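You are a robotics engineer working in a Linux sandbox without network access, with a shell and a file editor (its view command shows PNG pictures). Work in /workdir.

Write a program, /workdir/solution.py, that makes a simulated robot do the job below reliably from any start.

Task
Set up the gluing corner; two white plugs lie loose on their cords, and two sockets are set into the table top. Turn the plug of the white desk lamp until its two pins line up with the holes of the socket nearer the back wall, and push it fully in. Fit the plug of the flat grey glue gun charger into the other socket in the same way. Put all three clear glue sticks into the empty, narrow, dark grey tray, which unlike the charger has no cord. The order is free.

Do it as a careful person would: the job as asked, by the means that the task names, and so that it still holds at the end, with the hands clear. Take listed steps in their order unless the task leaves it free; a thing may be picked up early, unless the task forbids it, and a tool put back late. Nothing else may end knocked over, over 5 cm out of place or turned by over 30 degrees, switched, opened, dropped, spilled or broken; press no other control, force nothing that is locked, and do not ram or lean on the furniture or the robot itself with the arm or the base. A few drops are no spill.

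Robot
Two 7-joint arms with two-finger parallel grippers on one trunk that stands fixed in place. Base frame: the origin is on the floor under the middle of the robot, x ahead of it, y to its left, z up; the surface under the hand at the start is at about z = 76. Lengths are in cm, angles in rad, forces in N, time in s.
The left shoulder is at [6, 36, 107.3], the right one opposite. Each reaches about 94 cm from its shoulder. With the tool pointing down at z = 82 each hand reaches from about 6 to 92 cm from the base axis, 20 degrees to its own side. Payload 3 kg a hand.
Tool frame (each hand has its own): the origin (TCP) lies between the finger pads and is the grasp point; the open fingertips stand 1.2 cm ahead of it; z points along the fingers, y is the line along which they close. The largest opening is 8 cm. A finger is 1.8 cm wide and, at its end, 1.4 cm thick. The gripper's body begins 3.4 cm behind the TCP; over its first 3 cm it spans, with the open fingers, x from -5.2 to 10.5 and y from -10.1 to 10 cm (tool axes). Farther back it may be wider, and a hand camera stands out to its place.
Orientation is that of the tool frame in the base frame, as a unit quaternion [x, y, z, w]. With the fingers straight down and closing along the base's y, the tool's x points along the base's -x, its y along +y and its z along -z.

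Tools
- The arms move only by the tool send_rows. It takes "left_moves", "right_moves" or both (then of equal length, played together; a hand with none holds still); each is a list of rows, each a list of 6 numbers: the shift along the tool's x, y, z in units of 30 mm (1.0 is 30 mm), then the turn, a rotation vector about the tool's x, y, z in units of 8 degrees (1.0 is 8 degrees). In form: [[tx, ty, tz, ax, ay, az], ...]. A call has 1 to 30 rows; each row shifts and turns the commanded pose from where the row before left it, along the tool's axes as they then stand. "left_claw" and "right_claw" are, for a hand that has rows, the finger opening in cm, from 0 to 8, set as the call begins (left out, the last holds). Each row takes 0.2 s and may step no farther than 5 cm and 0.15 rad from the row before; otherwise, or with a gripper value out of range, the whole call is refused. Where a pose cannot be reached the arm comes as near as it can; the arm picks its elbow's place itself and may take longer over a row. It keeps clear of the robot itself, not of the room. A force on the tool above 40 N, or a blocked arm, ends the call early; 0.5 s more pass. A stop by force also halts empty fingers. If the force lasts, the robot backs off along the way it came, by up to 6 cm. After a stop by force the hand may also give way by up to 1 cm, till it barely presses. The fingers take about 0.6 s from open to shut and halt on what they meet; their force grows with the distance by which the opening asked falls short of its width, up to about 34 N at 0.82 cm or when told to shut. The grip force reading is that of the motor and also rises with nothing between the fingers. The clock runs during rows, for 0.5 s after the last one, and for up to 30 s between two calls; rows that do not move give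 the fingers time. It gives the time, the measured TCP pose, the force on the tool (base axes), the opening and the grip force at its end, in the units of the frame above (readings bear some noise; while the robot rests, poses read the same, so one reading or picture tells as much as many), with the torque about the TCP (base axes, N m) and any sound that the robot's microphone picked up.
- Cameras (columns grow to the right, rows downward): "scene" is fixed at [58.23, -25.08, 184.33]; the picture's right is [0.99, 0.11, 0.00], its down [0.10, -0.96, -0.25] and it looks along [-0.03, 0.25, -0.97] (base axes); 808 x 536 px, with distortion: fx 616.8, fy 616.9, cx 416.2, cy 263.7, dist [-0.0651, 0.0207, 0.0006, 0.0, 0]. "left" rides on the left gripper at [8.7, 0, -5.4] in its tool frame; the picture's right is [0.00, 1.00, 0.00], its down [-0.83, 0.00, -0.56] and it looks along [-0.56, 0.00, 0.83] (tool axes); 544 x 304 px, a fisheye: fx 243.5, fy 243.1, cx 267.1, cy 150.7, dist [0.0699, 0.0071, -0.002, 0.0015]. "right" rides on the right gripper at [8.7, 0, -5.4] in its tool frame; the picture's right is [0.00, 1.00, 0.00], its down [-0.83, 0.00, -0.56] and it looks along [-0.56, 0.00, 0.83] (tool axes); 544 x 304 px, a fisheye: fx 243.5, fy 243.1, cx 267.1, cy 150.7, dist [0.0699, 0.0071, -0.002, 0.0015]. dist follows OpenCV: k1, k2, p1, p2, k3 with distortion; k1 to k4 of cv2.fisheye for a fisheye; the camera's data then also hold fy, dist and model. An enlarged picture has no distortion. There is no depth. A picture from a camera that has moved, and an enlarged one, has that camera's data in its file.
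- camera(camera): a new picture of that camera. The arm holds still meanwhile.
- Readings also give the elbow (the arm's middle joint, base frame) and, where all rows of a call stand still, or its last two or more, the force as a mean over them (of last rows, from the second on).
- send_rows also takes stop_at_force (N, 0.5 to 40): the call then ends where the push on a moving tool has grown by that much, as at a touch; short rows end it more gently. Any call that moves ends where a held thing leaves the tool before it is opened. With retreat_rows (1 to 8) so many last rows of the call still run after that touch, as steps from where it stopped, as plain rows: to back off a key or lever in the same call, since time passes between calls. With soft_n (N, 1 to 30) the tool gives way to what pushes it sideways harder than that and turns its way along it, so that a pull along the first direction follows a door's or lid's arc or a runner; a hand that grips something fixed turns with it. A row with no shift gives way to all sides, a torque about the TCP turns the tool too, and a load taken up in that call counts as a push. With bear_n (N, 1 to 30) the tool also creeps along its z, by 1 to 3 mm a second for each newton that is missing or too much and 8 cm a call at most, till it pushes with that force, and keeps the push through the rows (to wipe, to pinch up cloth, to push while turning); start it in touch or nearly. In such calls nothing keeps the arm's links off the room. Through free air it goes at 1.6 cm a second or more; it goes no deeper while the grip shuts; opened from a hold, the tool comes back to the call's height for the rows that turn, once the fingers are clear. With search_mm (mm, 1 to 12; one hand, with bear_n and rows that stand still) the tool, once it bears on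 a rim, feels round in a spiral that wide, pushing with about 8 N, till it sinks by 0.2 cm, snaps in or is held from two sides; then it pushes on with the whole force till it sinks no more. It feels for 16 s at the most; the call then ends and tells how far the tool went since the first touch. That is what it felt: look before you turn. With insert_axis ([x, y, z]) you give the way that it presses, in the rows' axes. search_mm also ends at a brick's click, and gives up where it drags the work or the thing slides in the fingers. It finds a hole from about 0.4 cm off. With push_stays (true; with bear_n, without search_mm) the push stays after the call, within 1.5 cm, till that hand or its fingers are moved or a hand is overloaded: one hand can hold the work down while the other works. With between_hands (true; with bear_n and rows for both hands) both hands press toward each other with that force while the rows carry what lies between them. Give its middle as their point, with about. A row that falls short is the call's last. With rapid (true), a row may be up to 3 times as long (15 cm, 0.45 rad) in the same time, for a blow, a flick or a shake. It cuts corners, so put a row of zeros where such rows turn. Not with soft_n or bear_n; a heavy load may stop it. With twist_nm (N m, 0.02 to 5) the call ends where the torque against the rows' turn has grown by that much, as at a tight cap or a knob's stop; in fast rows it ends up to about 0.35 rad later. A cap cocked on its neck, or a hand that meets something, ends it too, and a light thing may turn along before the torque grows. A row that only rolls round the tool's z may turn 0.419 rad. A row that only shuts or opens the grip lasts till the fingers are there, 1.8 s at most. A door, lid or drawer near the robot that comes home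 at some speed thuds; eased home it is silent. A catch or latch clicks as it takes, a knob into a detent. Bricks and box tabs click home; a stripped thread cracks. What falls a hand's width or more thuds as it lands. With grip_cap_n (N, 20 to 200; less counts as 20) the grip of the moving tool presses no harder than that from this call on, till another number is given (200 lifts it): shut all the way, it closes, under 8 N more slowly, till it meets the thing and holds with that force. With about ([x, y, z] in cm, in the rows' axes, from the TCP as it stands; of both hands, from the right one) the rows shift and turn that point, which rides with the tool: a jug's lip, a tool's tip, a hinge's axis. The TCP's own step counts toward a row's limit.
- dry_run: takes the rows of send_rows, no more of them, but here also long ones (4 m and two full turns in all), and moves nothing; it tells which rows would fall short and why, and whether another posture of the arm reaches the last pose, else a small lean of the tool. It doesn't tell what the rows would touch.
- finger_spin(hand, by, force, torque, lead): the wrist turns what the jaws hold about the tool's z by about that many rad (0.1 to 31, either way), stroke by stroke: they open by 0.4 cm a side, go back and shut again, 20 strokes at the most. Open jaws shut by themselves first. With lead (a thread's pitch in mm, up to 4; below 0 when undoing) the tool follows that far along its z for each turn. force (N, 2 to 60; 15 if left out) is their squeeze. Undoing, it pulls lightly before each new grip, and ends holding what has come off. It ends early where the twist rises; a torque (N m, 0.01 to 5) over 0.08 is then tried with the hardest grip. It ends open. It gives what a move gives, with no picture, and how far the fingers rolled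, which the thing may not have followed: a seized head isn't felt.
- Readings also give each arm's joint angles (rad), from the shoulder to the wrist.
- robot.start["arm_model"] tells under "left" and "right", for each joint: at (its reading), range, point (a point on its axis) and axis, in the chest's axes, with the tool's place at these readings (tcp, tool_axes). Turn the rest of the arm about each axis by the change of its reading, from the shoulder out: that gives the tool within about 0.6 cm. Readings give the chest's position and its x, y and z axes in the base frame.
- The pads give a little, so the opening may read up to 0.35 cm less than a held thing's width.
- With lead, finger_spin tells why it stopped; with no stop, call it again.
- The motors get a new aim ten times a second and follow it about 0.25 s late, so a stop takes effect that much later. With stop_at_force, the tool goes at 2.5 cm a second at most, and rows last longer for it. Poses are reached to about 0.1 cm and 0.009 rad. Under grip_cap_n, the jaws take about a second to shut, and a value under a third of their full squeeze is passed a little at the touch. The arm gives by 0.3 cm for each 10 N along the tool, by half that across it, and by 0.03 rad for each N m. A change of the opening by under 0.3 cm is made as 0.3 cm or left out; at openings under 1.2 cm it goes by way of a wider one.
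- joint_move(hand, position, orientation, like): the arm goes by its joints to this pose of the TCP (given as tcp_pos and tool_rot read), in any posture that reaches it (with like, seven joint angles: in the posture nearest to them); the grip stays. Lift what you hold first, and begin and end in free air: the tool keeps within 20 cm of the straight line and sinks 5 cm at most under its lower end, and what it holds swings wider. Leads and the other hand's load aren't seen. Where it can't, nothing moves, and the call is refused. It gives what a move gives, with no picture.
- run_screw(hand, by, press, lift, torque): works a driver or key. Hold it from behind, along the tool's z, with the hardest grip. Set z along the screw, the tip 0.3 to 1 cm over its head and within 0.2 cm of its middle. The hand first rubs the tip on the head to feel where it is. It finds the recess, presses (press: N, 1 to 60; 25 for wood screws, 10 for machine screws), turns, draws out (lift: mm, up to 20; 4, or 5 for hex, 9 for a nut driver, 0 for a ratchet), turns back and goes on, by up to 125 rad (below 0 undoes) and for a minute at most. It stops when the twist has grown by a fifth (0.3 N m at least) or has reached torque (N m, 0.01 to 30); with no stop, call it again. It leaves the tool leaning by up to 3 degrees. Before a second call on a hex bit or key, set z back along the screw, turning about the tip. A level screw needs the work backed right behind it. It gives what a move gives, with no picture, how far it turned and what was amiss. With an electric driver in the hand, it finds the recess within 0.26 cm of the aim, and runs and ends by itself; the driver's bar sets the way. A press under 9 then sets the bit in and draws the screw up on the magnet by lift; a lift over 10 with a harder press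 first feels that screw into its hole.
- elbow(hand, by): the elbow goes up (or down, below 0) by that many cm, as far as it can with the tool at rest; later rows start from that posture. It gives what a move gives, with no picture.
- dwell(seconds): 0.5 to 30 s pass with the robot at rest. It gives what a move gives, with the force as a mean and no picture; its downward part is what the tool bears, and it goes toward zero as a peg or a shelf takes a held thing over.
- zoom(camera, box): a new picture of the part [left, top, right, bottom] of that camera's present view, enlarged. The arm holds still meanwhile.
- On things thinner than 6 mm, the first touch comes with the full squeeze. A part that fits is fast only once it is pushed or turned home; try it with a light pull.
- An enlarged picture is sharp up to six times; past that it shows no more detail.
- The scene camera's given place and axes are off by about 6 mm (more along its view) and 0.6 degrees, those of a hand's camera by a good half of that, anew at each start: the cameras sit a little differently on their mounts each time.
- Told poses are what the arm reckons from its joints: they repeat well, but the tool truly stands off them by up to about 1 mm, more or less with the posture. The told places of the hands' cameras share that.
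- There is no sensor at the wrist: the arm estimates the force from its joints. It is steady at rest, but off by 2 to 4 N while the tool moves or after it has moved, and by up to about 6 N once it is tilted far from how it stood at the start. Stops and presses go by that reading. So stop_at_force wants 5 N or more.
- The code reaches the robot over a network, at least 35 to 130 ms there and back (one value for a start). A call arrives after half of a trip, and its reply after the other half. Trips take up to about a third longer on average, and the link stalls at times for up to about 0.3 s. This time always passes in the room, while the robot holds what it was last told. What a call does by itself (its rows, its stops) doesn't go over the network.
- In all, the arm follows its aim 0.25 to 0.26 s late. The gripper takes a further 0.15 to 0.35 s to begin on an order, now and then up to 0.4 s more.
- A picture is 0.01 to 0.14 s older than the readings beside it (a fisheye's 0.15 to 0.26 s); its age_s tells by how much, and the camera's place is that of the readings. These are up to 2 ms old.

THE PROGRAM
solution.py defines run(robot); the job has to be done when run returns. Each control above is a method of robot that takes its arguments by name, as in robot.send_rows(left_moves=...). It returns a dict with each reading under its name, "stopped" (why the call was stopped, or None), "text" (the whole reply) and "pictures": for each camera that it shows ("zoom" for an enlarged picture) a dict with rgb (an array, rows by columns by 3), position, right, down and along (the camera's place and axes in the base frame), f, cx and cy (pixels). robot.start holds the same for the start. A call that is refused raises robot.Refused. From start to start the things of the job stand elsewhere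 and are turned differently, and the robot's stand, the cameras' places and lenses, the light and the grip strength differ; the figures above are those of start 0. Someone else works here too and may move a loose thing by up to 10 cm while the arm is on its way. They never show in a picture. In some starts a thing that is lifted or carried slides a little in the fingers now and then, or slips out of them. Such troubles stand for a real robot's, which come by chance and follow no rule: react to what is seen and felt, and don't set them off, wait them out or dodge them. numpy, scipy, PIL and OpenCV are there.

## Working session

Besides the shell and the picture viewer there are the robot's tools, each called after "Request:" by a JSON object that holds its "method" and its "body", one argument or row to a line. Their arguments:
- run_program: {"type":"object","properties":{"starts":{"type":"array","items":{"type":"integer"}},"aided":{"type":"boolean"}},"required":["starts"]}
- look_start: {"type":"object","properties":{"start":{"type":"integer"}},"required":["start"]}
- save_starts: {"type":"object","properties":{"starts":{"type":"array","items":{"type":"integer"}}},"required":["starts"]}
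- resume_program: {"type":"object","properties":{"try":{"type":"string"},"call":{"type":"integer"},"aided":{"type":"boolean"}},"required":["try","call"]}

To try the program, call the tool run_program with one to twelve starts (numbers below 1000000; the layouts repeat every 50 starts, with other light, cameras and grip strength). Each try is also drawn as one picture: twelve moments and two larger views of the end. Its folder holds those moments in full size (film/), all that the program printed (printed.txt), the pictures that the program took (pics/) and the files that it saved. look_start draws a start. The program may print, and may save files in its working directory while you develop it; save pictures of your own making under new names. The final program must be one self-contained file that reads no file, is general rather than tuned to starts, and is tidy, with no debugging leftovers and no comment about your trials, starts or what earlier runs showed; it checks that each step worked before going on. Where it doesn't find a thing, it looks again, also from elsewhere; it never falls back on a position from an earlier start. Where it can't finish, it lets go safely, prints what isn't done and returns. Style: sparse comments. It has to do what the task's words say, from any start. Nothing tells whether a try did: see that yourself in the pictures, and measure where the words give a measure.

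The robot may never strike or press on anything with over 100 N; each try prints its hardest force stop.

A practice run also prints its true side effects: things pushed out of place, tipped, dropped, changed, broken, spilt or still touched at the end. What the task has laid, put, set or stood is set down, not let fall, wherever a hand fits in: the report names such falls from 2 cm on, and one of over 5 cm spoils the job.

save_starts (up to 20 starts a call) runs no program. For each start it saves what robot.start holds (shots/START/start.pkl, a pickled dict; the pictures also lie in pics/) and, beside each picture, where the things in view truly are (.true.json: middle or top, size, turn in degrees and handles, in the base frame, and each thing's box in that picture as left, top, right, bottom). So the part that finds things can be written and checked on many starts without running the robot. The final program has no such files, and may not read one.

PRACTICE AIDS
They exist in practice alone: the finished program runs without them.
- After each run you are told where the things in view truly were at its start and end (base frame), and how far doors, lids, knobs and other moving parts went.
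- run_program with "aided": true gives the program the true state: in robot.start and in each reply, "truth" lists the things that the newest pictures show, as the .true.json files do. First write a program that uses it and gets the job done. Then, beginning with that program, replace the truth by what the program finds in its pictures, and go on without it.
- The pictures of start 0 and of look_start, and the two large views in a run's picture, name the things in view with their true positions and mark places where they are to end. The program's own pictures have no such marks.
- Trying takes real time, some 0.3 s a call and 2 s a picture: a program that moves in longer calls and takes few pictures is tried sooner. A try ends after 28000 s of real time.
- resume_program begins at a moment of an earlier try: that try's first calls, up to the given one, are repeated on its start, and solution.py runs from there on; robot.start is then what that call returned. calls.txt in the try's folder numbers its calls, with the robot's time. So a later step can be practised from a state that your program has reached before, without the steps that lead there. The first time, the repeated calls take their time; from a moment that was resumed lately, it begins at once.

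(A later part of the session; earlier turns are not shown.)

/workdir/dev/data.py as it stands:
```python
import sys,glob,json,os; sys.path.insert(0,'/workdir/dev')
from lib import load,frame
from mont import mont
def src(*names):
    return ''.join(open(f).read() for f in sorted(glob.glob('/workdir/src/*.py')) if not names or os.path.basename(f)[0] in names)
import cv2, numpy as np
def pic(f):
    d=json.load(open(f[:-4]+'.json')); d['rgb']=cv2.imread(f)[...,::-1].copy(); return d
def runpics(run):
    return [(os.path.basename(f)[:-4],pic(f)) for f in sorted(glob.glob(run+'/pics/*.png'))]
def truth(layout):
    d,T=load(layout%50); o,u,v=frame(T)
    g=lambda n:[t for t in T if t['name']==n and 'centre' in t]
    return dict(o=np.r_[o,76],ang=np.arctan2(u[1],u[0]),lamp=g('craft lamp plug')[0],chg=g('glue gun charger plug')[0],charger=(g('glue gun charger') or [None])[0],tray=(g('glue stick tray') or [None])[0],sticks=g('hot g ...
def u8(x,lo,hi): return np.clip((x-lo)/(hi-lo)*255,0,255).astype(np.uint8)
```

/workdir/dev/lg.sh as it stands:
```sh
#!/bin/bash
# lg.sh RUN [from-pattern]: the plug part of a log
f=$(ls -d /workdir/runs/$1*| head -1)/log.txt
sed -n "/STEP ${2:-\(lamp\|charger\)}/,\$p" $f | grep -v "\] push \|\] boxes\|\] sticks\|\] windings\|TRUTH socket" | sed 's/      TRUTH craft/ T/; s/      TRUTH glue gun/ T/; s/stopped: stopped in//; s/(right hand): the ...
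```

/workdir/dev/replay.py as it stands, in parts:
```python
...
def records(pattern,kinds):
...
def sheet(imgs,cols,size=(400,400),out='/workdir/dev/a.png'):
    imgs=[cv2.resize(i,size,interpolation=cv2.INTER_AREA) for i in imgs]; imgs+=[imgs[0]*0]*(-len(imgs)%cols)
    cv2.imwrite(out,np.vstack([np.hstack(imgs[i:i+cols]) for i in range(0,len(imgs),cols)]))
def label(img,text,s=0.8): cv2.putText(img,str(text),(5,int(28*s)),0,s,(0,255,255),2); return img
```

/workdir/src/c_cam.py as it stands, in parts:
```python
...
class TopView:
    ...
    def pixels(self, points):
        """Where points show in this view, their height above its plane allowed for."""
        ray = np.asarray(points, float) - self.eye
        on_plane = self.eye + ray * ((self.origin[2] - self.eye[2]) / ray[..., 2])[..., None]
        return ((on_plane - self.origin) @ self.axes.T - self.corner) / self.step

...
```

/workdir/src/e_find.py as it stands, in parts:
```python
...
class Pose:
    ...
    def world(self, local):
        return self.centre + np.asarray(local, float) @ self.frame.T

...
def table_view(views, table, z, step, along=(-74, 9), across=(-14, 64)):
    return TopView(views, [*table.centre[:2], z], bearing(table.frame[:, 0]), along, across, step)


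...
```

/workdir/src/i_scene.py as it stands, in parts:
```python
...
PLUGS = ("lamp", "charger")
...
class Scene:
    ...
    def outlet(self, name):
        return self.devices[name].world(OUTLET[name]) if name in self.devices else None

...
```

Request:
{"method": "run_program", "body": {
  "starts": [8,24,5,29,204,206,209,210,211,212],
  "aided": true
}}

```text
start 8: the program ran to its end; ended at 181 s after 111 calls; force stops 0; side effects: none; picture: runs/016_start8/film.png
truly, at the start (base frame, cm): glue gun charger plug middle [69.8, -36.8, 78.1], turned 133.0 degrees; socket middle [73.4, -32.0, 75.8], turned -130.0 degrees; craft lamp plug middle [95.3, -40.3, 78.1], turned -136.0 degrees; socket middle [88.3, -44.5, 75.8], turned -130.0 degrees; hot glue stick middle [63.5, 26.9, 76.3], turned -8.0 degrees; glue stick tray top [61.8, 7.3, 76.2], turned -53.0 degrees; hot glue stick middle [66.0, -5.4, 76.3], turned -51.0 degrees; hot glue stick middle [48.2, 19.0, 76.3], turned 51.0 degrees; glue stick tray middle [61.8, 7.3, 76.9], turned -53.0 degrees; polishing cloth middle [48.3, -58.1, 88.3], its own corners [[46.9, -39.9, 88.3], [30.6, -58.7, 88.3], [49.4, -75.5, 88.3], [65.8, -56.6, 88.4]], 100% lying open; glue gun charger cord middle [76.3, -30.4, 78.1]; spray paint button middle [72.4, -61.1, 104.4], slid to -0.0 (shut 0.0, open 0.2); silver spray paint middle [72.4, -61.1, 95.8], turned -130.0 degrees; spray bottle middle [62.6, -71.2, 101.5], turned -130.0 degrees
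truly, at the end (base frame, cm): glue gun charger plug middle [69.7, -36.8, 78.1], turned 133.0 degrees; socket middle [73.4, -32.0, 75.8], turned -130.0 degrees; craft lamp plug middle [88.3, -44.5, 77.2], turned -130.0 degrees; socket middle [88.3, -44.5, 75.8], turned -130.0 degrees; hot glue stick middle [62.4, 7.9, 76.6], turned -53.0 degrees; glue stick tray top [62.1, 7.5, 76.2], turned -52.0 degrees; hot glue stick middle [60.9, 6.9, 76.6], turned -53.0 degrees; hot glue stick middle [60.2, 6.3, 76.5], turned 127.0 degrees; polishing cloth middle [48.3, -58.1, 88.3], its own corners [[46.9, -39.9, 88.3], [30.6, -58.7, 88.3], [49.4, -75.5, 88.3], [65.8, -56.6, 88.4]], 100% lying open; spray paint button middle [72.4, -61.1, 104.4], slid to -0.0 (shut 0.0, open 0.2); silver spray paint middle [72.4, -61.1, 95.8], turned -130.0 degrees; spray bottle middle [62.6, -71.2, 101.5], turned -130.0 degrees
truly, parts that move: spray paint button slides from 0 (shut) to 2 (open) mm: -0 at the start, -0 to -0 on the way, -0 at the end; lamp key slides from 0 (shut) to 2 (open) mm: -0 at the start, -0 to -0 on the way, -0 at the end; top craft chest drawer slides from 0 (shut) to 343 (open) mm: 0 at the start, 0 to 0 on the way, 0 at the end; glue gun trigger slides from 0 (shut) to 8 (open) mm: -0 at the start, -0 to -0 on the way, -0 at the end; glue gun switch slides from 0 (shut) to 7 (open) mm: 0 at the start, 0 to 0 on the way, 0 at the end
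Not done: the charger's plug is not in its socket

start 24: the program crashed; ended at 406 s after 217 calls; force stops 0; side effects: none; picture: runs/016_start24/film.png
truly, at the start (base frame, cm): glue gun charger plug middle [64.5, -22.2, 78.1], turned 12.0 degrees; socket middle [68.1, -34.1, 75.8], turned -130.0 degrees; craft lamp plug middle [80.7, -17.7, 78.1], turned -81.0 degrees; socket middle [83.1, -46.5, 75.8], turned -130.0 degrees; hot glue stick middle [57.7, 30.9, 76.3], turned 121.0 degrees; glue stick tray top [64.8, 21.3, 76.2], turned 68.0 degrees; hot glue stick middle [37.2, -1.4, 76.3], turned 163.0 degrees; hot glue stick middle [66.1, 11.1, 76.3], turned 48.0 degrees; glue stick tray middle [64.8, 21.3, 76.9], turned 68.0 degrees; silicone glue mat middle [82.6, 9.1, 76.1], turned -127.0 degrees; glue gun charger cord middle [65.2, -24.3, 77.5]; glue gun charger middle [69.5, -11.9, 77.0], turned -130.0 degrees; glue gun switch middle [82.6, 41.6, 89.1], slid to 0.0 (shut 0.0, open 0.7); glue gun trigger middle [81.4, 40.1, 83.6], slid to -0.0 (shut 0.0, open 0.8); cordless glue gun middle [80.2, 38.7, 82.4], turned -130.0 degrees; polishing cloth middle [43.2, -60.5, 88.3], its own corners [[41.7, -42.2, 88.3], [25.5, -61.2, 88.3], [44.5, -77.8, 88.3], [60.7, -58.8, 88.4]], 100% lying open
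truly, at the end (base frame, cm): glue gun charger plug middle [68.1, -34.1, 77.2], turned -130.0 degrees; socket middle [68.1, -34.1, 75.8], turned -130.0 degrees; craft lamp plug middle [83.1, -46.5, 77.2], turned 50.0 degrees; socket middle [83.1, -46.5, 75.8], turned -130.0 degrees; hot glue stick middle [62.5, 21.9, 76.5], turned 68.0 degrees; glue stick tray top [64.7, 21.3, 76.2], turned 67.0 degrees; hot glue stick middle [64.9, 20.8, 76.6], turned -111.0 degrees; hot glue stick middle [63.3, 21.9, 76.6], turned 68.0 degrees; polishing cloth middle [43.2, -60.5, 88.3], its own corners [[41.7, -42.2, 88.3], [25.5, -61.2, 88.3], [44.5, -77.8, 88.3], [60.7, -58.8, 88.4]], 100% lying open; spray bottle trigger middle [59.9, -70.6, 110.5], turned to -0.0 degrees (shut 0.0, open 20.0); spray paint button middle [67.3, -63.3, 104.4], slid to -0.0 (shut 0.0, open 0.2); spray bottle middle [57.6, -73.4, 101.5], turned -130.0 degrees; silver spray paint middle [67.3, -63.3, 95.8], turned -130.0 degrees; acrylic ice crystal middle [45.9, -87.8, 104.5], turned -165.0 degrees; thread spool middle [46.0, -87.8, 98.6], turned 30.0 degrees; glue gun charger cord middle [63.0, -28.0, 77.3]
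truly, parts that move: glue gun switch slides from 0 (shut) to 7 (open) mm: 0 at the start, 0 to 0 on the way, 0 at the end; glue gun trigger slides from 0 (shut) to 8 (open) mm: -0 at the start, -0 to -0 on the way, -0 at the end; spray paint button slides from 0 (shut) to 2 (open) mm: -0 at the start, -0 to -0 on the way, -0 at the end; spray bottle trigger turns from 0 (shut) to 20 (open) degrees: -0 at the start, -0 to -0 on the way, -0 at the end; top craft chest drawer slides from 0 (shut) to 343 (open) mm: 0 at the start, 0 to 0 on the way, 0 at the end; third left findings cabinet drawer slides from 0 (shut) to 125 (open) mm: 0 at the start, 0 to 0 on the way, 0 at the end; lamp key slides from 0 (shut) to 2 (open) mm: -0 at the start, -0 to -0 on the way, -0 at the end; lamp arm turns from -60 (shut) to 60 (open) degrees: -60 at the start, -60 to -60 on the way, -60 at the end
Setback (sticks): the tray is not where it was
Setback (sticks): the tray is not where it was
Setback (sticks): the tray is not where it was
Setback (sticks): the tray is not where it was
Traceback (most recent call last):
  File "solution.py", line 2125, in run
    job.work()
    ~~~~~~~~^^
  File "solution.py", line 2119, in work
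    dump("final", view=self.rig.overhead.zoom(self.scene.tray.centre, 8), tray=self.scene.tray)  # dbg
                                              ^^^^^^^^^^^^^^^^^^^^^^
AttributeError: 'NoneType' object has no attribute 'centre'

start 5: the program ran to its end; ended at 506 s after 297 calls; force stops 0; side effects: none; picture: runs/016_start5/film.png
truly, at the start (base frame, cm): glue gun charger plug middle [67.6, 2.5, 78.1], turned 169.0 degrees; socket middle [74.8, -16.9, 75.8], turned -87.0 degrees; craft lamp plug middle [85.9, -12.4, 78.0], turned -101.0 degrees; socket middle [94.2, -15.9, 75.8], turned -87.0 degrees; hot glue stick middle [42.0, 3.2, 76.3], turned 132.0 degrees; glue stick tray top [29.6, 19.0, 76.2], turned 108.0 degrees; hot glue stick middle [27.6, -10.4, 76.3], turned -132.0 degrees; hot glue stick middle [41.2, 20.8, 76.3], turned -51.0 degrees; silicone glue mat middle [56.1, 24.7, 76.1], turned -84.0 degrees; lamp arm middle [83.0, 30.3, 117.2], turned to -60.0 degrees (shut -60.0, open 60.0); plain butterfly candle holder middle [85.3, 28.7, 81.4], turned -95.0 degrees; short candle glass middle [79.2, 47.9, 79.2], turned -87.0 degrees; glue gun charger cord middle [73.3, 3.8, 77.1]; cordless glue gun middle [34.3, 44.8, 82.4], turned -87.0 degrees; glue stick tray middle [29.6, 19.0, 76.9], turned 108.0 degrees; lamp key middle [85.1, 8.7, 78.0], slid to -0.0 (shut 0.0, open 0.2)
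truly, at the end (base frame, cm): glue gun charger plug middle [74.8, -16.9, 77.2], turned 93.0 degrees; socket middle [74.8, -16.9, 75.8], turned -87.0 degrees; craft lamp plug middle [94.3, -15.9, 77.8], turned -87.0 degrees; socket middle [94.2, -15.9, 75.8], turned -87.0 degrees; hot glue stick middle [29.4, 18.8, 76.6], turned 109.0 degrees; glue stick tray top [29.5, 18.9, 76.2], turned 108.0 degrees; hot glue stick middle [30.3, 19.0, 76.6], turned -73.0 degrees; hot glue stick middle [28.2, 18.7, 76.6], turned -72.0 degrees; cordless glue gun middle [34.3, 44.8, 82.4], turned -87.0 degrees; jewelled butterfly candle holder middle [55.5, 59.4, 77.8], turned 157.0 degrees; three-stone rhinestone strip middle [47.8, 64.0, 76.1], turned -141.0 degrees; four-stone rhinestone strip middle [50.9, 64.9, 76.1], turned 109.0 degrees; four-stone rhinestone strip middle [51.4, 65.2, 76.1], turned 107.0 degrees; four-stone rhinestone strip middle [51.9, 65.4, 76.1], turned 106.0 degrees; four-stone rhinestone strip middle [50.2, 66.9, 76.1], turned 109.0 degrees; four-stone rhinestone strip middle [52.4, 65.7, 76.1], turned 108.0 degrees
truly, parts that move: lamp arm turns from -60 (shut) to 60 (open) degrees: -60 at the start, -60 to -60 on the way, -60 at the end; lamp key slides from 0 (shut) to 2 (open) mm: -0 at the start, -0 to -0 on the way, -0 at the end; spray paint button slides from 0 (shut) to 2 (open) mm: -0 at the start, -0 to -0 on the way, -0 at the end
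Setback (lamp): the pins do not find the holes
Setback (lamp): the plug does not go fully in
Setback (lamp): no grasp was found
Setback (lamp): the plug does not go fully in
Setback (lamp): no grasp was found
Not done: the lamp's plug is not in its socket

start 29: the program ran to its end; ended at 341 s after 209 calls; force stops 0; side effects: none; picture: runs/016_start29/film.png
truly, at the start (base frame, cm): glue gun charger plug middle [79.2, -16.1, 78.1], turned -77.0 degrees; socket middle [76.4, -22.5, 75.8], turned -88.0 degrees; craft lamp plug middle [88.3, -10.4, 78.1], turned -13.0 degrees; socket middle [95.9, -21.9, 75.8], turned -88.0 degrees; hot glue stick middle [35.4, 21.3, 76.3], turned -103.0 degrees; glue stick tray top [43.5, -4.9, 76.2], turned 172.0 degrees; hot glue stick middle [29.5, -24.5, 76.3], turned 66.0 degrees; hot glue stick middle [34.1, 7.3, 76.3], turned -21.0 degrees; lamp arm middle [85.8, 24.5, 117.2], turned to -60.0 degrees (shut -60.0, open 60.0); silicone glue mat middle [58.8, 19.6, 76.1], turned -86.0 degrees; glue gun charger middle [62.9, -4.9, 77.0], turned -88.0 degrees; glue gun charger cord middle [70.2, -14.7, 77.2]; polishing cloth middle [75.2, -58.7, 88.3], its own corners [[62.0, -46.0, 88.3], [62.3, -70.9, 88.3], [87.6, -70.8, 88.3], [87.2, -45.9, 88.4]], 100% lying open; glue stick tray middle [43.5, -4.9, 76.9], turned 172.0 degrees; plain butterfly candle holder middle [88.0, 22.9, 81.4], turned -96.0 degrees; lamp key middle [87.3, 2.9, 78.0], slid to -0.0 (shut 0.0, open 0.2)
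truly, at the end (base frame, cm): glue gun charger plug middle [76.4, -22.5, 77.2], turned -88.0 degrees; socket middle [76.4, -22.5, 75.8], turned -88.0 degrees; craft lamp plug middle [95.9, -21.9, 77.2], turned -88.0 degrees; socket middle [95.9, -21.9, 75.8], turned -88.0 degrees; hot glue stick middle [43.4, -5.2, 76.5], turned 172.0 degrees; glue stick tray top [43.5, -5.0, 76.2], turned 172.0 degrees; hot glue stick middle [43.4, -5.5, 77.1], turned -8.0 degrees; hot glue stick middle [43.2, -5.8, 76.5], turned -8.0 degrees; glue gun trigger middle [37.4, 42.0, 83.6], slid to -0.0 (shut 0.0, open 0.8); cordless glue gun middle [37.5, 40.2, 82.4], turned -88.0 degrees; three-stone rhinestone strip middle [51.4, 59.0, 76.1], turned -142.0 degrees; jewelled butterfly candle holder middle [59.0, 54.4, 77.8], turned 156.0 degrees; four-stone rhinestone strip middle [53.9, 61.9, 76.1], turned 108.0 degrees; four-stone rhinestone strip middle [54.4, 62.2, 76.1], turned 109.0 degrees; three-stone rhinestone strip middle [53.3, 63.7, 76.1], turned 114.0 degrees; four-stone rhinestone strip middle [54.9, 62.4, 76.1], turned 107.0 degrees
truly, parts that move: lamp arm turns from -60 (shut) to 60 (open) degrees: -60 at the start, -60 to -60 on the way, -60 at the end; lamp key slides from 0 (shut) to 2 (open) mm: -0 at the start, -0 to -0 on the way, -0 at the end; spray paint button slides from 0 (shut) to 2 (open) mm: -0 at the start, -0 to -0 on the way, -0 at the end; glue gun trigger slides from 0 (shut) to 8 (open) mm: -0 at the start, -0 to -0 on the way, -0 at the end; glue gun switch slides from 0 (shut) to 7 (open) mm: 0 at the start, 0 to 0 on the way, 0 at the end
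Setback (sticks): the glue stick is not where it was
Setback (lamp): the plug does not go fully in

start 204: the program crashed; ended at 217 s after 139 calls; force stops 0; side effects: none; picture: runs/016_start204/film.png
truly, at the start (base frame, cm): glue gun charger plug middle [81.9, -12.8, 78.1], turned -110.0 degrees; socket middle [76.1, -26.1, 75.8], turned -89.0 degrees; craft lamp plug middle [87.2, -23.1, 78.1], turned 35.0 degrees; socket middle [95.6, -26.0, 75.8], turned -89.0 degrees; hot glue stick middle [37.3, -2.8, 76.3], turned -83.0 degrees; glue stick tray top [32.1, 11.8, 76.2], turned 172.0 degrees; hot glue stick middle [42.6, -19.2, 76.3], turned 109.0 degrees; hot glue stick middle [30.3, -4.3, 76.3], turned -104.0 degrees; silicone glue mat middle [59.3, 16.3, 76.1], turned -87.0 degrees; lamp arm middle [86.4, 20.6, 117.2], turned to -60.0 degrees (shut -60.0, open 60.0); plain butterfly candle holder middle [88.6, 19.0, 81.4], turned -97.0 degrees; glue gun charger middle [57.5, -12.4, 77.0], turned -16.0 degrees; lamp key middle [87.5, -1.0, 78.0], slid to -0.0 (shut 0.0, open 0.2); glue gun charger cord middle [71.5, -11.4, 77.0]; craft lamp middle [92.3, -1.0, 95.9], turned -89.0 degrees; short candle glass middle [83.4, 38.4, 79.2], turned -89.0 degrees
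truly, at the end (base frame, cm): glue gun charger plug middle [76.0, -26.1, 77.2], turned -89.0 degrees; socket middle [76.1, -26.1, 75.8], turned -89.0 degrees; craft lamp plug middle [95.6, -25.9, 77.2], turned 91.0 degrees; socket middle [95.6, -26.0, 75.8], turned -89.0 degrees; hot glue stick middle [32.3, 13.1, 76.6], turned -8.0 degrees; glue stick tray top [32.1, 11.8, 76.2], turned 172.0 degrees; hot glue stick middle [32.1, 10.5, 76.6], turned 172.0 degrees; hot glue stick middle [31.9, 11.5, 76.6], turned 170.0 degrees; cordless glue gun middle [38.4, 37.3, 82.4], turned -89.0 degrees; three-stone rhinestone strip middle [52.8, 55.9, 76.1], turned -143.0 degrees; jewelled butterfly candle holder middle [60.2, 51.0, 77.8], turned 155.0 degrees; four-stone rhinestone strip middle [55.3, 58.7, 76.1], turned 106.0 degrees; four-stone rhinestone strip middle [55.8, 59.0, 76.1], turned 108.0 degrees; three-stone rhinestone strip middle [54.7, 60.5, 76.1], turned 113.0 degrees; four-stone rhinestone strip middle [56.4, 59.2, 76.1], turned 106.0 degrees; three-stone rhinestone strip middle [55.3, 60.7, 76.1], turned 110.0 degrees
truly, parts that move: lamp arm turns from -60 (shut) to 60 (open) degrees: -60 at the start, -60 to -60 on the way, -60 at the end; lamp key slides from 0 (shut) to 2 (open) mm: -0 at the start, -0 to -0 on the way, -0 at the end; spray paint button slides from 0 (shut) to 2 (open) mm: -0 at the start, -0 to -0 on the way, -0 at the end; glue gun switch slides from 0 (shut) to 7 (open) mm: 0 at the start, 0 to 0 on the way, 0 at the end
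Traceback (most recent call last):
  File "solution.py", line 2125, in run
    job.work()
    ~~~~~~~~^^
  File "solution.py", line 2119, in work
    dump("final", view=self.rig.overhead.zoom(self.scene.tray.centre, 8), tray=self.scene.tray)  # dbg
                                              ^^^^^^^^^^^^^^^^^^^^^^
AttributeError: 'NoneType' object has no attribute 'centre'

start 206: the program crashed; ended at 226 s after 138 calls; force stops 0; side effects: none; picture: runs/016_start206/film.png
truly, at the start (base frame, cm): glue gun charger plug middle [79.1, -17.2, 78.1], turned 24.0 degrees; socket middle [75.4, -27.4, 75.8], turned -130.0 degrees; craft lamp plug middle [86.2, -32.1, 77.8], turned 141.0 degrees; socket middle [90.3, -40.0, 75.8], turned -130.0 degrees; hot glue stick middle [65.7, 36.5, 76.3], turned -117.0 degrees; glue stick tray top [61.9, 8.5, 76.2], turned -120.0 degrees; hot glue stick middle [65.8, -3.7, 76.3], turned -127.0 degrees; hot glue stick middle [52.7, 19.0, 76.3], turned 93.0 degrees; glue stick tray middle [61.9, 8.5, 76.9], turned -120.0 degrees; polishing cloth middle [50.3, -53.6, 88.3], its own corners [[48.9, -35.4, 88.3], [32.6, -54.2, 88.3], [51.4, -70.9, 88.3], [67.8, -52.1, 88.4]], 100% lying open; spray paint button middle [74.3, -56.6, 104.4], slid to -0.0 (shut 0.0, open 0.2); silver spray paint middle [74.3, -56.6, 95.8], turned -130.0 degrees; spray bottle middle [64.6, -66.7, 101.5], turned -130.0 degrees; glue gun charger cord middle [85.1, -25.6, 78.4]
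truly, at the end (base frame, cm): glue gun charger plug middle [75.4, -27.4, 77.2], turned 50.0 degrees; socket middle [75.4, -27.4, 75.8], turned -130.0 degrees; craft lamp plug middle [87.4, -34.2, 77.7], turned 138.0 degrees; socket middle [90.3, -40.0, 75.8], turned -130.0 degrees; hot glue stick middle [61.1, 9.1, 76.6], turned -121.0 degrees; glue stick tray top [62.1, 8.3, 76.2], turned -120.0 degrees; hot glue stick middle [64.1, 7.4, 76.5], turned -120.0 degrees; hot glue stick middle [63.4, 7.4, 76.5], turned 60.0 degrees; polishing cloth middle [50.3, -53.6, 88.3], its own corners [[48.9, -35.4, 88.3], [32.6, -54.2, 88.3], [51.4, -70.9, 88.3], [67.8, -52.1, 88.4]], 100% lying open; spray paint button middle [74.3, -56.6, 104.4], slid to -0.0 (shut 0.0, open 0.2); spray bottle middle [64.6, -66.7, 101.5], turned -130.0 degrees; silver spray paint middle [74.3, -56.6, 95.8], turned -130.0 degrees
truly, parts that move: spray paint button slides from 0 (shut) to 2 (open) mm: -0 at the start, -0 to -0 on the way, -0 at the end; top craft chest drawer slides from 0 (shut) to 343 (open) mm: 0 at the start, 0 to 0 on the way, 0 at the end; lamp key slides from 0 (shut) to 2 (open) mm: -0 at the start, -0 to -0 on the way, -0 at the end; glue gun trigger slides from 0 (shut) to 8 (open) mm: -0 at the start, -0 to -0 on the way, -0 at the end
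Setback (sticks): the tray is not where it was
Setback (lamp): no grasp was found
Setback (lamp): the plug is not where it was
Traceback (most recent call last):
  File "solution.py", line 2125, in run
    job.work()
    ~~~~~~~~^^
  File "solution.py", line 2119, in work
    dump("final", view=self.rig.overhead.zoom(self.scene.tray.centre, 8), tray=self.scene.tray)  # dbg
                                              ^^^^^^^^^^^^^^^^^^^^^^
AttributeError: 'NoneType' object has no attribute 'centre'

start 209: the program crashed; ended at 236 s after 151 calls; force stops 1, the hardest at 42 N; side effects: gun dock tipped; picture: runs/016_start209/film.png
truly, at the start (base frame, cm): glue gun charger plug middle [50.3, -7.0, 78.1], turned -146.0 degrees; socket middle [73.8, -31.9, 75.8], turned -129.0 degrees; craft lamp plug middle [96.1, -38.8, 78.1], turned 124.0 degrees; socket middle [88.9, -44.1, 75.8], turned -129.0 degrees; hot glue stick middle [69.6, 40.6, 76.3], turned -97.0 degrees; glue stick tray top [65.6, 5.7, 76.2], turned -51.0 degrees; hot glue stick middle [41.8, 6.8, 76.3], turned -132.0 degrees; hot glue stick middle [62.0, 23.3, 76.3], turned -5.0 degrees; glue stick tray middle [65.6, 5.7, 76.9], turned -51.0 degrees; glue gun charger middle [54.0, -21.0, 77.0], turned 107.0 degrees; glue gun charger cord middle [48.9, -7.4, 76.9]; polishing cloth middle [49.2, -58.5, 88.3], its own corners [[47.5, -40.3, 88.3], [31.5, -59.5, 88.3], [50.7, -75.9, 88.3], [66.7, -56.7, 88.4]], 100% lying open; spray paint button middle [73.3, -61.1, 104.4], slid to -0.0 (shut 0.0, open 0.2); glue gun trigger middle [86.2, 42.5, 83.6], slid to -0.0 (shut 0.0, open 0.8); silicone glue mat middle [87.8, 11.5, 76.1], turned -126.0 degrees; glue gun switch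 middle [87.4, 44.0, 89.1], slid to 0.0 (shut 0.0, open 0.7)
truly, at the end (base frame, cm): glue gun charger plug middle [73.8, -31.9, 77.2], turned -129.0 degrees; socket middle [73.8, -31.9, 75.8], turned -129.0 degrees; craft lamp plug middle [88.9, -44.1, 77.2], turned 51.0 degrees; socket middle [88.9, -44.1, 75.8], turned -129.0 degrees; hot glue stick middle [66.4, 6.4, 76.6], turned -55.0 degrees; glue stick tray top [65.5, 5.9, 76.2], turned -53.0 degrees; hot glue stick middle [65.5, 5.9, 76.6], turned -51.0 degrees; hot glue stick middle [64.5, 4.8, 76.6], turned -54.0 degrees; polishing cloth middle [49.2, -58.5, 88.3], its own corners [[47.5, -40.3, 88.3], [31.5, -59.5, 88.3], [50.7, -75.9, 88.3], [66.7, -56.7, 88.4]], 100% lying open; spray bottle trigger middle [66.1, -68.5, 110.5], turned to -0.0 degrees (shut 0.0, open 20.0); spray bottle middle [63.8, -71.3, 101.5], turned -129.0 degrees; spray paint button middle [73.3, -61.1, 104.4], slid to -0.0 (shut 0.0, open 0.2); silver spray paint middle [73.3, -61.1, 95.8], turned -129.0 degrees; thread spool middle [52.4, -85.9, 98.6], turned 31.0 degrees; top craft chest drawer middle [38.9, -74.4, 74.9], slid to 0.0 (shut 0.0, open 34.3); second left findings cabinet drawer middle [54.6, -87.6, 105.5], slid to 0.0 (shut 0.0, open 12.5)
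truly, parts that move: spray paint button slides from 0 (shut) to 2 (open) mm: -0 at the start, -0 to -0 on the way, -0 at the end; glue gun trigger slides from 0 (shut) to 8 (open) mm: -0 at the start, -0 to -0 on the way, -0 at the end; glue gun switch slides from 0 (shut) to 7 (open) mm: 0 at the start, 0 to 0 on the way, 0 at the end; lamp key slides from 0 (shut) to 2 (open) mm: -0 at the start, -0 to -0 on the way, -0 at the end; spray bottle trigger turns from 0 (shut) to 20 (open) degrees: -0 at the start, -0 to -0 on the way, -0 at the end; top craft chest drawer slides from 0 (shut) to 343 (open) mm: 0 at the start, 0 to 0 on the way, 0 at the end; third left findings cabinet drawer slides from 0 (shut) to 125 (open) mm: 0 at the start, 0 to 0 on the way, 0 at the end; second left findings cabinet drawer slides from 0 (shut) to 125 (open) mm: 0 at the start, 0 to 0 on the way, 0 at the end
Traceback (most recent call last):
  File "solution.py", line 2125, in run
    job.work()
    ~~~~~~~~^^
  File "solution.py", line 2119, in work
    dump("final", view=self.rig.overhead.zoom(self.scene.tray.centre, 8), tray=self.scene.tray)  # dbg
                                              ^^^^^^^^^^^^^^^^^^^^^^
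AttributeError: 'NoneType' object has no attribute 'centre'

start 210: the program crashed; ended at 450 s after 285 calls; force stops 0; side effects: none; picture: runs/016_start210/film.png
truly, at the start (base frame, cm): glue gun charger plug middle [47.0, -16.9, 78.1], turned 170.0 degrees; socket middle [76.5, -25.2, 75.8], turned -88.0 degrees; craft lamp plug middle [76.5, -0.7, 78.1], turned 33.0 degrees; socket middle [96.0, -24.6, 75.8], turned -88.0 degrees; hot glue stick middle [44.4, 22.9, 76.3], turned 52.0 degrees; glue stick tray top [26.1, -3.8, 76.2], turned -73.0 degrees; hot glue stick middle [57.0, -33.4, 76.3], turned 180.0 degrees; hot glue stick middle [41.7, -8.4, 76.3], turned 59.0 degrees; silicone glue mat middle [58.7, 16.7, 76.1], turned -86.0 degrees; glue gun switch middle [37.2, 41.0, 89.1], slid to 0.0 (shut 0.0, open 0.7); lamp arm middle [85.7, 21.8, 117.2], turned to -60.0 degrees (shut -60.0, open 60.0); glue gun charger middle [58.9, -1.7, 77.0], turned -159.0 degrees; glue gun charger cord middle [50.7, -9.9, 77.1]; cordless glue gun middle [37.3, 37.2, 82.4], turned -88.0 degrees; glue stick tray middle [26.1, -3.8, 76.9], turned -73.0 degrees
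truly, at the end (base frame, cm): glue gun charger plug middle [76.5, -25.2, 77.2], turned -88.0 degrees; socket middle [76.5, -25.2, 75.8], turned -88.0 degrees; craft lamp plug middle [95.9, -24.6, 78.0], turned 92.0 degrees; socket middle [96.0, -24.6, 75.8], turned -88.0 degrees; hot glue stick middle [44.4, 22.9, 76.3], turned 52.0 degrees; glue stick tray top [26.1, -3.8, 76.2], turned -73.0 degrees; hot glue stick middle [57.0, -33.4, 76.3], turned 180.0 degrees; hot glue stick middle [41.7, -8.4, 76.3], turned 59.0 degrees; glue gun switch middle [37.2, 41.0, 89.1], slid to 0.0 (shut 0.0, open 0.7); cordless glue gun middle [37.3, 37.2, 82.4], turned -88.0 degrees; jewelled butterfly candle holder middle [58.7, 51.5, 77.8], turned 156.0 degrees; large rhinestone sheet middle [57.0, 61.1, 76.0], turned -71.0 degrees; tweezers middle [52.9, 68.9, 76.5], turned 9.0 degrees; tweezers leg middle [52.2, 69.3, 76.4], turned to -0.0 degrees (shut 0.0, open 4.0); wax gem picker middle [54.1, 72.5, 76.3], turned -2.0 degrees; polishing cloth middle [75.4, -61.5, 88.3], its own corners [[62.2, -48.8, 88.3], [62.6, -73.8, 88.3], [87.9, -73.6, 88.3], [87.4, -48.7, 88.4]], 100% lying open
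truly, parts that move: glue gun switch slides from 0 (shut) to 7 (open) mm: 0 at the start, 0 to 0 on the way, 0 at the end; lamp arm turns from -60 (shut) to 60 (open) degrees: -60 at the start, -60 to -60 on the way, -60 at the end; spray paint button slides from 0 (shut) to 2 (open) mm: -0 at the start, -0 to -0 on the way, -0 at the end; lamp key slides from 0 (shut) to 2 (open) mm: -0 at the start, -0 to -0 on the way, -0 at the end; tweezers leg turns from 0 (shut) to 4 (open) degrees: -0 at the start, -0 to -0 on the way, -0 at the end; glue gun trigger slides from 0 (shut) to 8 (open) mm: -0 at the start, -0 to -0 on the way, -0 at the end
Setback (lamp): the plug does not go fully in
Setback (lamp): the plug does not go fully in
Setback (lamp): the plug does not go fully in
Setback (lamp): the plug does not go fully in
Setback (lamp): the plug does not go fully in
Traceback (most recent call last):
  File "solution.py", line 2125, in run
    job.work()
    ~~~~~~~~^^
  File "solution.py", line 2119, in work
    dump("final", view=self.rig.overhead.zoom(self.scene.tray.centre, 8), tray=self.scene.tray)  # dbg
                                              ^^^^^^^^^^^^^^^^^^^^^^
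AttributeError: 'NoneType' object has no attribute 'centre'

start 211: the program ran to its end; ended at 339 s after 183 calls; force stops 0; side effects: gun dock tipped; picture: runs/016_start211/film.png
truly, at the start (base frame, cm): glue gun charger plug middle [88.6, -23.1, 78.1], turned 55.0 degrees; socket middle [75.1, -31.7, 75.8], turned -140.0 degrees; craft lamp plug middle [97.7, -38.5, 78.1], turned 105.0 degrees; socket middle [87.7, -46.6, 75.8], turned -140.0 degrees; hot glue stick middle [92.6, 29.8, 76.3], turned 141.0 degrees; glue stick tray top [77.4, 14.1, 76.2], turned 21.0 degrees; hot glue stick middle [66.1, 5.1, 76.3], turned -159.0 degrees; hot glue stick middle [74.8, 32.3, 76.3], turned -51.0 degrees; polishing cloth middle [46.0, -53.2, 88.3], its own corners [[47.7, -34.9, 88.3], [28.4, -50.7, 88.3], [44.1, -70.4, 88.3], [63.4, -54.7, 88.4]], 100% lying open; silver spray paint middle [69.1, -60.3, 95.8], turned -140.0 degrees; glue gun charger middle [78.7, -40.5, 77.1], turned 52.0 degrees; spray paint button middle [69.1, -60.3, 104.4], slid to -0.0 (shut 0.0, open 0.2); spray bottle trigger middle [60.6, -66.1, 110.5], turned to -0.0 degrees (shut 0.0, open 20.0); spray bottle middle [57.7, -68.5, 101.5], turned -140.0 degrees; glue gun charger cord middle [88.9, -30.0, 77.3]; glue stick tray middle [77.4, 14.1, 76.9], turned 21.0 degrees
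truly, at the end (base frame, cm): glue gun charger plug middle [75.2, -31.7, 77.2], turned 40.0 degrees; socket middle [75.1, -31.7, 75.8], turned -140.0 degrees; craft lamp plug middle [97.7, -38.5, 78.1], turned 105.0 degrees; socket middle [87.7, -46.6, 75.8], turned -140.0 degrees; hot glue stick middle [92.6, 29.8, 76.3], turned 141.0 degrees; glue stick tray top [77.3, 14.3, 76.2], turned 20.0 degrees; hot glue stick middle [77.3, 13.9, 76.6], turned -160.0 degrees; hot glue stick middle [76.1, 16.2, 76.6], turned -160.0 degrees; polishing cloth middle [46.0, -53.2, 88.3], its own corners [[47.7, -34.9, 88.3], [28.4, -50.7, 88.3], [44.1, -70.4, 88.3], [63.4, -54.7, 88.4]], 100% lying open; spray bottle trigger middle [60.6, -66.1, 110.5], turned to -0.0 degrees (shut 0.0, open 20.0); spray bottle middle [57.7, -68.5, 101.5], turned -140.0 degrees; spray paint button middle [69.1, -60.3, 104.4], slid to -0.0 (shut 0.0, open 0.2); acrylic ice crystal middle [43.6, -80.6, 104.5], turned -176.0 degrees; silver spray paint middle [69.1, -60.3, 95.8], turned -140.0 degrees; thread spool middle [43.8, -80.6, 98.6], turned 20.0 degrees; second left findings cabinet drawer middle [45.6, -82.7, 105.5], slid to 0.0 (shut 0.0, open 12.5)
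truly, parts that move: spray paint button slides from 0 (shut) to 2 (open) mm: -0 at the start, -0 to -0 on the way, -0 at the end; spray bottle trigger turns from 0 (shut) to 20 (open) degrees: -0 at the start, -0 to -0 on the way, -0 at the end; glue gun trigger slides from 0 (shut) to 8 (open) mm: -0 at the start, -0 to -0 on the way, -0 at the end; glue gun switch slides from 0 (shut) to 7 (open) mm: 0 at the start, 0 to 0 on the way, 0 at the end; top craft chest drawer slides from 0 (shut) to 343 (open) mm: 0 at the start, 0 to 0 on the way, 0 at the end; bottom left findings cabinet drawer slides from 0 (shut) to 125 (open) mm: 0 at the start, 0 to 0 on the way, 0 at the end; lamp key slides from 0 (shut) to 2 (open) mm: -0 at the start, -0 to -0 on the way, -0 at the end; second left findings cabinet drawer slides from 0 (shut) to 125 (open) mm: 0 at the start, 0 to 0 on the way, 0 at the end
Setback (sticks): no grasp was found
Setback (lamp): no grasp was found
Setback (sticks): no grasp was found
Setback (lamp): no grasp was found
Setback (sticks): no grasp was found
Setback (lamp): no grasp was found
Setback (sticks): no grasp was found
Setback (lamp): no grasp was found
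Setback (sticks): no grasp was found
Setback (lamp): no grasp was found
Not done: the lamp's plug is not in its socket
Not done: not all glue sticks are in the tray

start 212: the program ran to its end; ended at 402 s after 217 calls; force stops 0; side effects: none; picture: runs/016_start212/film.png
truly, at the start (base frame, cm): glue gun charger plug middle [55.8, -25.7, 78.1], turned -24.0 degrees; socket middle [76.0, -22.3, 75.8], turned -94.0 degrees; craft lamp plug middle [91.5, -10.9, 78.1], turned -58.0 degrees; socket middle [95.5, -23.8, 75.8], turned -94.0 degrees; hot glue stick middle [32.7, 11.8, 76.3], turned 53.0 degrees; glue stick tray top [38.5, -1.6, 76.2], turned 64.0 degrees; hot glue stick middle [47.7, -15.9, 76.3], turned -33.0 degrees; hot glue stick middle [32.1, 22.5, 76.3], turned -177.0 degrees; silicone glue mat middle [62.9, 21.4, 76.1], turned -92.0 degrees; glue gun charger cord middle [56.9, -26.6, 76.9]; polishing cloth middle [71.0, -58.2, 88.3], its own corners [[59.2, -44.2, 88.3], [56.9, -69.0, 88.3], [82.0, -71.6, 88.3], [84.3, -46.8, 88.4]], 100% lying open; lamp arm middle [90.3, 23.4, 117.2], turned to -60.0 degrees (shut -60.0, open 60.0); glue gun trigger middle [44.1, 46.0, 83.6], slid to -0.0 (shut 0.0, open 0.8); glue gun charger middle [65.1, -14.7, 77.0], turned -128.0 degrees; cordless glue gun middle [43.9, 44.1, 82.4], turned -94.0 degrees; glue stick tray middle [38.5, -1.6, 76.9], turned 64.0 degrees
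truly, at the end (base frame, cm): glue gun charger plug middle [76.0, -22.3, 77.3], turned -94.0 degrees; socket middle [76.0, -22.3, 75.8], turned -94.0 degrees; craft lamp plug middle [95.5, -23.8, 77.2], turned -94.0 degrees; socket middle [95.5, -23.8, 75.8], turned -94.0 degrees; hot glue stick middle [40.7, -3.0, 76.6], turned 63.0 degrees; glue stick tray top [39.4, -2.0, 76.2], turned 63.0 degrees; hot glue stick middle [41.2, -3.5, 76.6], turned 63.0 degrees; hot glue stick middle [38.8, -1.8, 76.6], turned -118.0 degrees; glue gun trigger middle [44.1, 46.0, 83.6], slid to -0.0 (shut 0.0, open 0.8); cordless glue gun middle [43.9, 44.1, 82.4], turned -94.0 degrees; three-stone rhinestone strip middle [59.8, 61.4, 76.1], turned -148.0 degrees; jewelled butterfly candle holder middle [66.8, 55.9, 77.8], turned 150.0 degrees; four-stone rhinestone strip middle [62.5, 64.0, 76.1], turned 101.0 degrees; four-stone rhinestone strip middle [63.1, 64.3, 76.1], turned 103.0 degrees; four-stone rhinestone strip middle [63.6, 64.4, 76.1], turned 101.0 degrees; four-stone rhinestone strip middle [65.2, 65.0, 76.1], turned 100.0 degrees
truly, parts that move: lamp arm turns from -60 (shut) to 60 (open) degrees: -60 at the start, -60 to -60 on the way, -60 at the end; glue gun trigger slides from 0 (shut) to 8 (open) mm: -0 at the start, -0 to -0 on the way, -0 at the end; spray paint button slides from 0 (shut) to 2 (open) mm: -0 at the start, -0 to -0 on the way, -0 at the end; lamp key slides from 0 (shut) to 2 (open) mm: -0 at the start, -0 to -0 on the way, -0 at the end; glue gun switch slides from 0 (shut) to 7 (open) mm: 0 at the start, 0 to 0 on the way, 0 at the end
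Setback (sticks): the tray is not where it was
Setback (lamp): the thing cannot be carried there in this grasp
```

```bash
cd /workdir && sed -i 's/        dump("final", view=self.rig.overhead.zoom(self.scene.tray.centre, 8), tray=self.scene.tray)  # dbg/        dump("final", view=self.rig.overhead.zoom(self.scene.table.world([-20, 10, 0]), 26))  # dbg/' src/j_job.py && python3 - <<'E'
import cv2,numpy as np,glob
ims=[]
for s in (209,211):
    fs=sorted(glob.glob(f'runs/016_start{s}/film/*.png')); print(len(fs),[f.split('/')[-1] for f in fs][:16],cv2.imread(fs[0]).shape)
E
bash dev/lg.sh '016_*start209' 'charger' 120 | grep -v "travel\|held \| T " | head -30
```

```text
12 ['00_0s.png', '01_10s.png', '02_40s.png', '03_51s.png', '04_72s.png', '05_90s.png', '06_101s.png', '07_138s.png', '08_163s.png', '09_177s.png', '10_219s.png', '11_236s.png'] (400, 640, 3)
12 ['00_0s.png', '01_9s.png', '02_43s.png', '03_63s.png', '04_76s.png', '05_111s.png', '06_159s.png', '07_188s.png', '08_221s.png', '09_261s.png', '10_297s.png', '11_339s.png'] (400, 640, 3)
[116 177s] STEP charger
[116 177s] plan right 2.52 grasp [0.00 0.00 0.70] 10.00 skew 0.00 goal [-19.50 0.00 1.20] turn 17.92
[118 194s] plug seen [-0.12 0.08 0.10] 0.49 13.13
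[118 194s] plan right 2.27 grasp [0.00 0.00 0.70] 10.00 skew 0.00 goal [-19.50 0.00 1.20] turn 17.97
[124 202s] carry cost 1.88 0.28 turn 17.86
[124 202s] winding 0.76 seat tilt 0.00 drag 4.68
[126 207s] socket seen [-0.10 -0.03 0.00] -0.05 0.52
[132 214s]     row 6  changed by as much as was asked; the commanded pose now l
[132 214s] touch 0.04 [-1.42 1.02 -1.92]
[133 217s]    text: the right tool went since the first touch: [-0.16, 0.0, -1.27]
[133 217s] search 1.34 [-2.25 0.48 4.50]
[137 223s]    text: heard: snap
[138 224s] eased 79.00 [6.38 1.37 -5.27]
[139 224s] end 1.81 [6.38 1.37 -5.27] True
[151 231s] plugs (((-0.00 -0.00) 1.00 102.40 -177.50 21.50 19.50) ((-20.00 -0.00) 1.00 -39.10 47.50 12.50 6.50) ((6.00 1
```

```bash
cd /workdir/dev && cat > sv.py <<'E'
# sv.py RUNPATTERN [indices] : top views of the surveys, with what was recognised
from replay import *
imgs=[]; want=[int(a) for a in sys.argv[2].split(',')] if len(sys.argv)>2 and sys.argv[2]!='all' else None
ur=eval(sys.argv[3]) if len(sys.argv)>3 else (-62,10,-16,36)
runs={}
for r in records(sys.argv[1],['survey']): runs.setdefault(r.run,[]).append(r)
for R in runs.values():
  for k in (want if want else range(len(R))):
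    if k>=len(R): continue
    r=R[k]; S=r.scene; top=table_view(r.views,S.table,77.5,0.09,ur[:2],ur[2:])
    im=np.clip(top.rgb*150/np.median(top.rgb),0,255).astype(np.uint8)[...,::-1].copy()
    P=lambda p:tuple(int(v) for v in top.pixels(p))
    for n,c in zip(PLUGS,((0,0,255),(255,0,0))):
        if n in S.plugs:
            cv2.line(im,P(S.plugs[n].centre),P(S.plugs[n].world([0,-2,0])),c,2)
            for q in S.cords[n][::3]: cv2.circle(im,P(q),2,c,-1)
        if n in S.devices: cv2.circle(im,P(S.outlet(n)),6,c,1)
    if S.tray: cv2.circle(im,P(S.tray.centre),5,(0,255,0),2)
    for s in S.sticks: cv2.circle(im,P(s.centre),8,(0,255,0),1)
    imgs.append(label(im[::-1].copy(),'%d/%d'%(r.start,r.n)))
h,w=imgs[0].shape[:2]; cols=int(sys.argv[4]) if len(sys.argv)>4 else 2; W=1560//cols
sheet(imgs,cols,(W,W*h//w))
E
python3 sv.py '016_start2[01][19]' 0,-1
```

```text
(no output)
```

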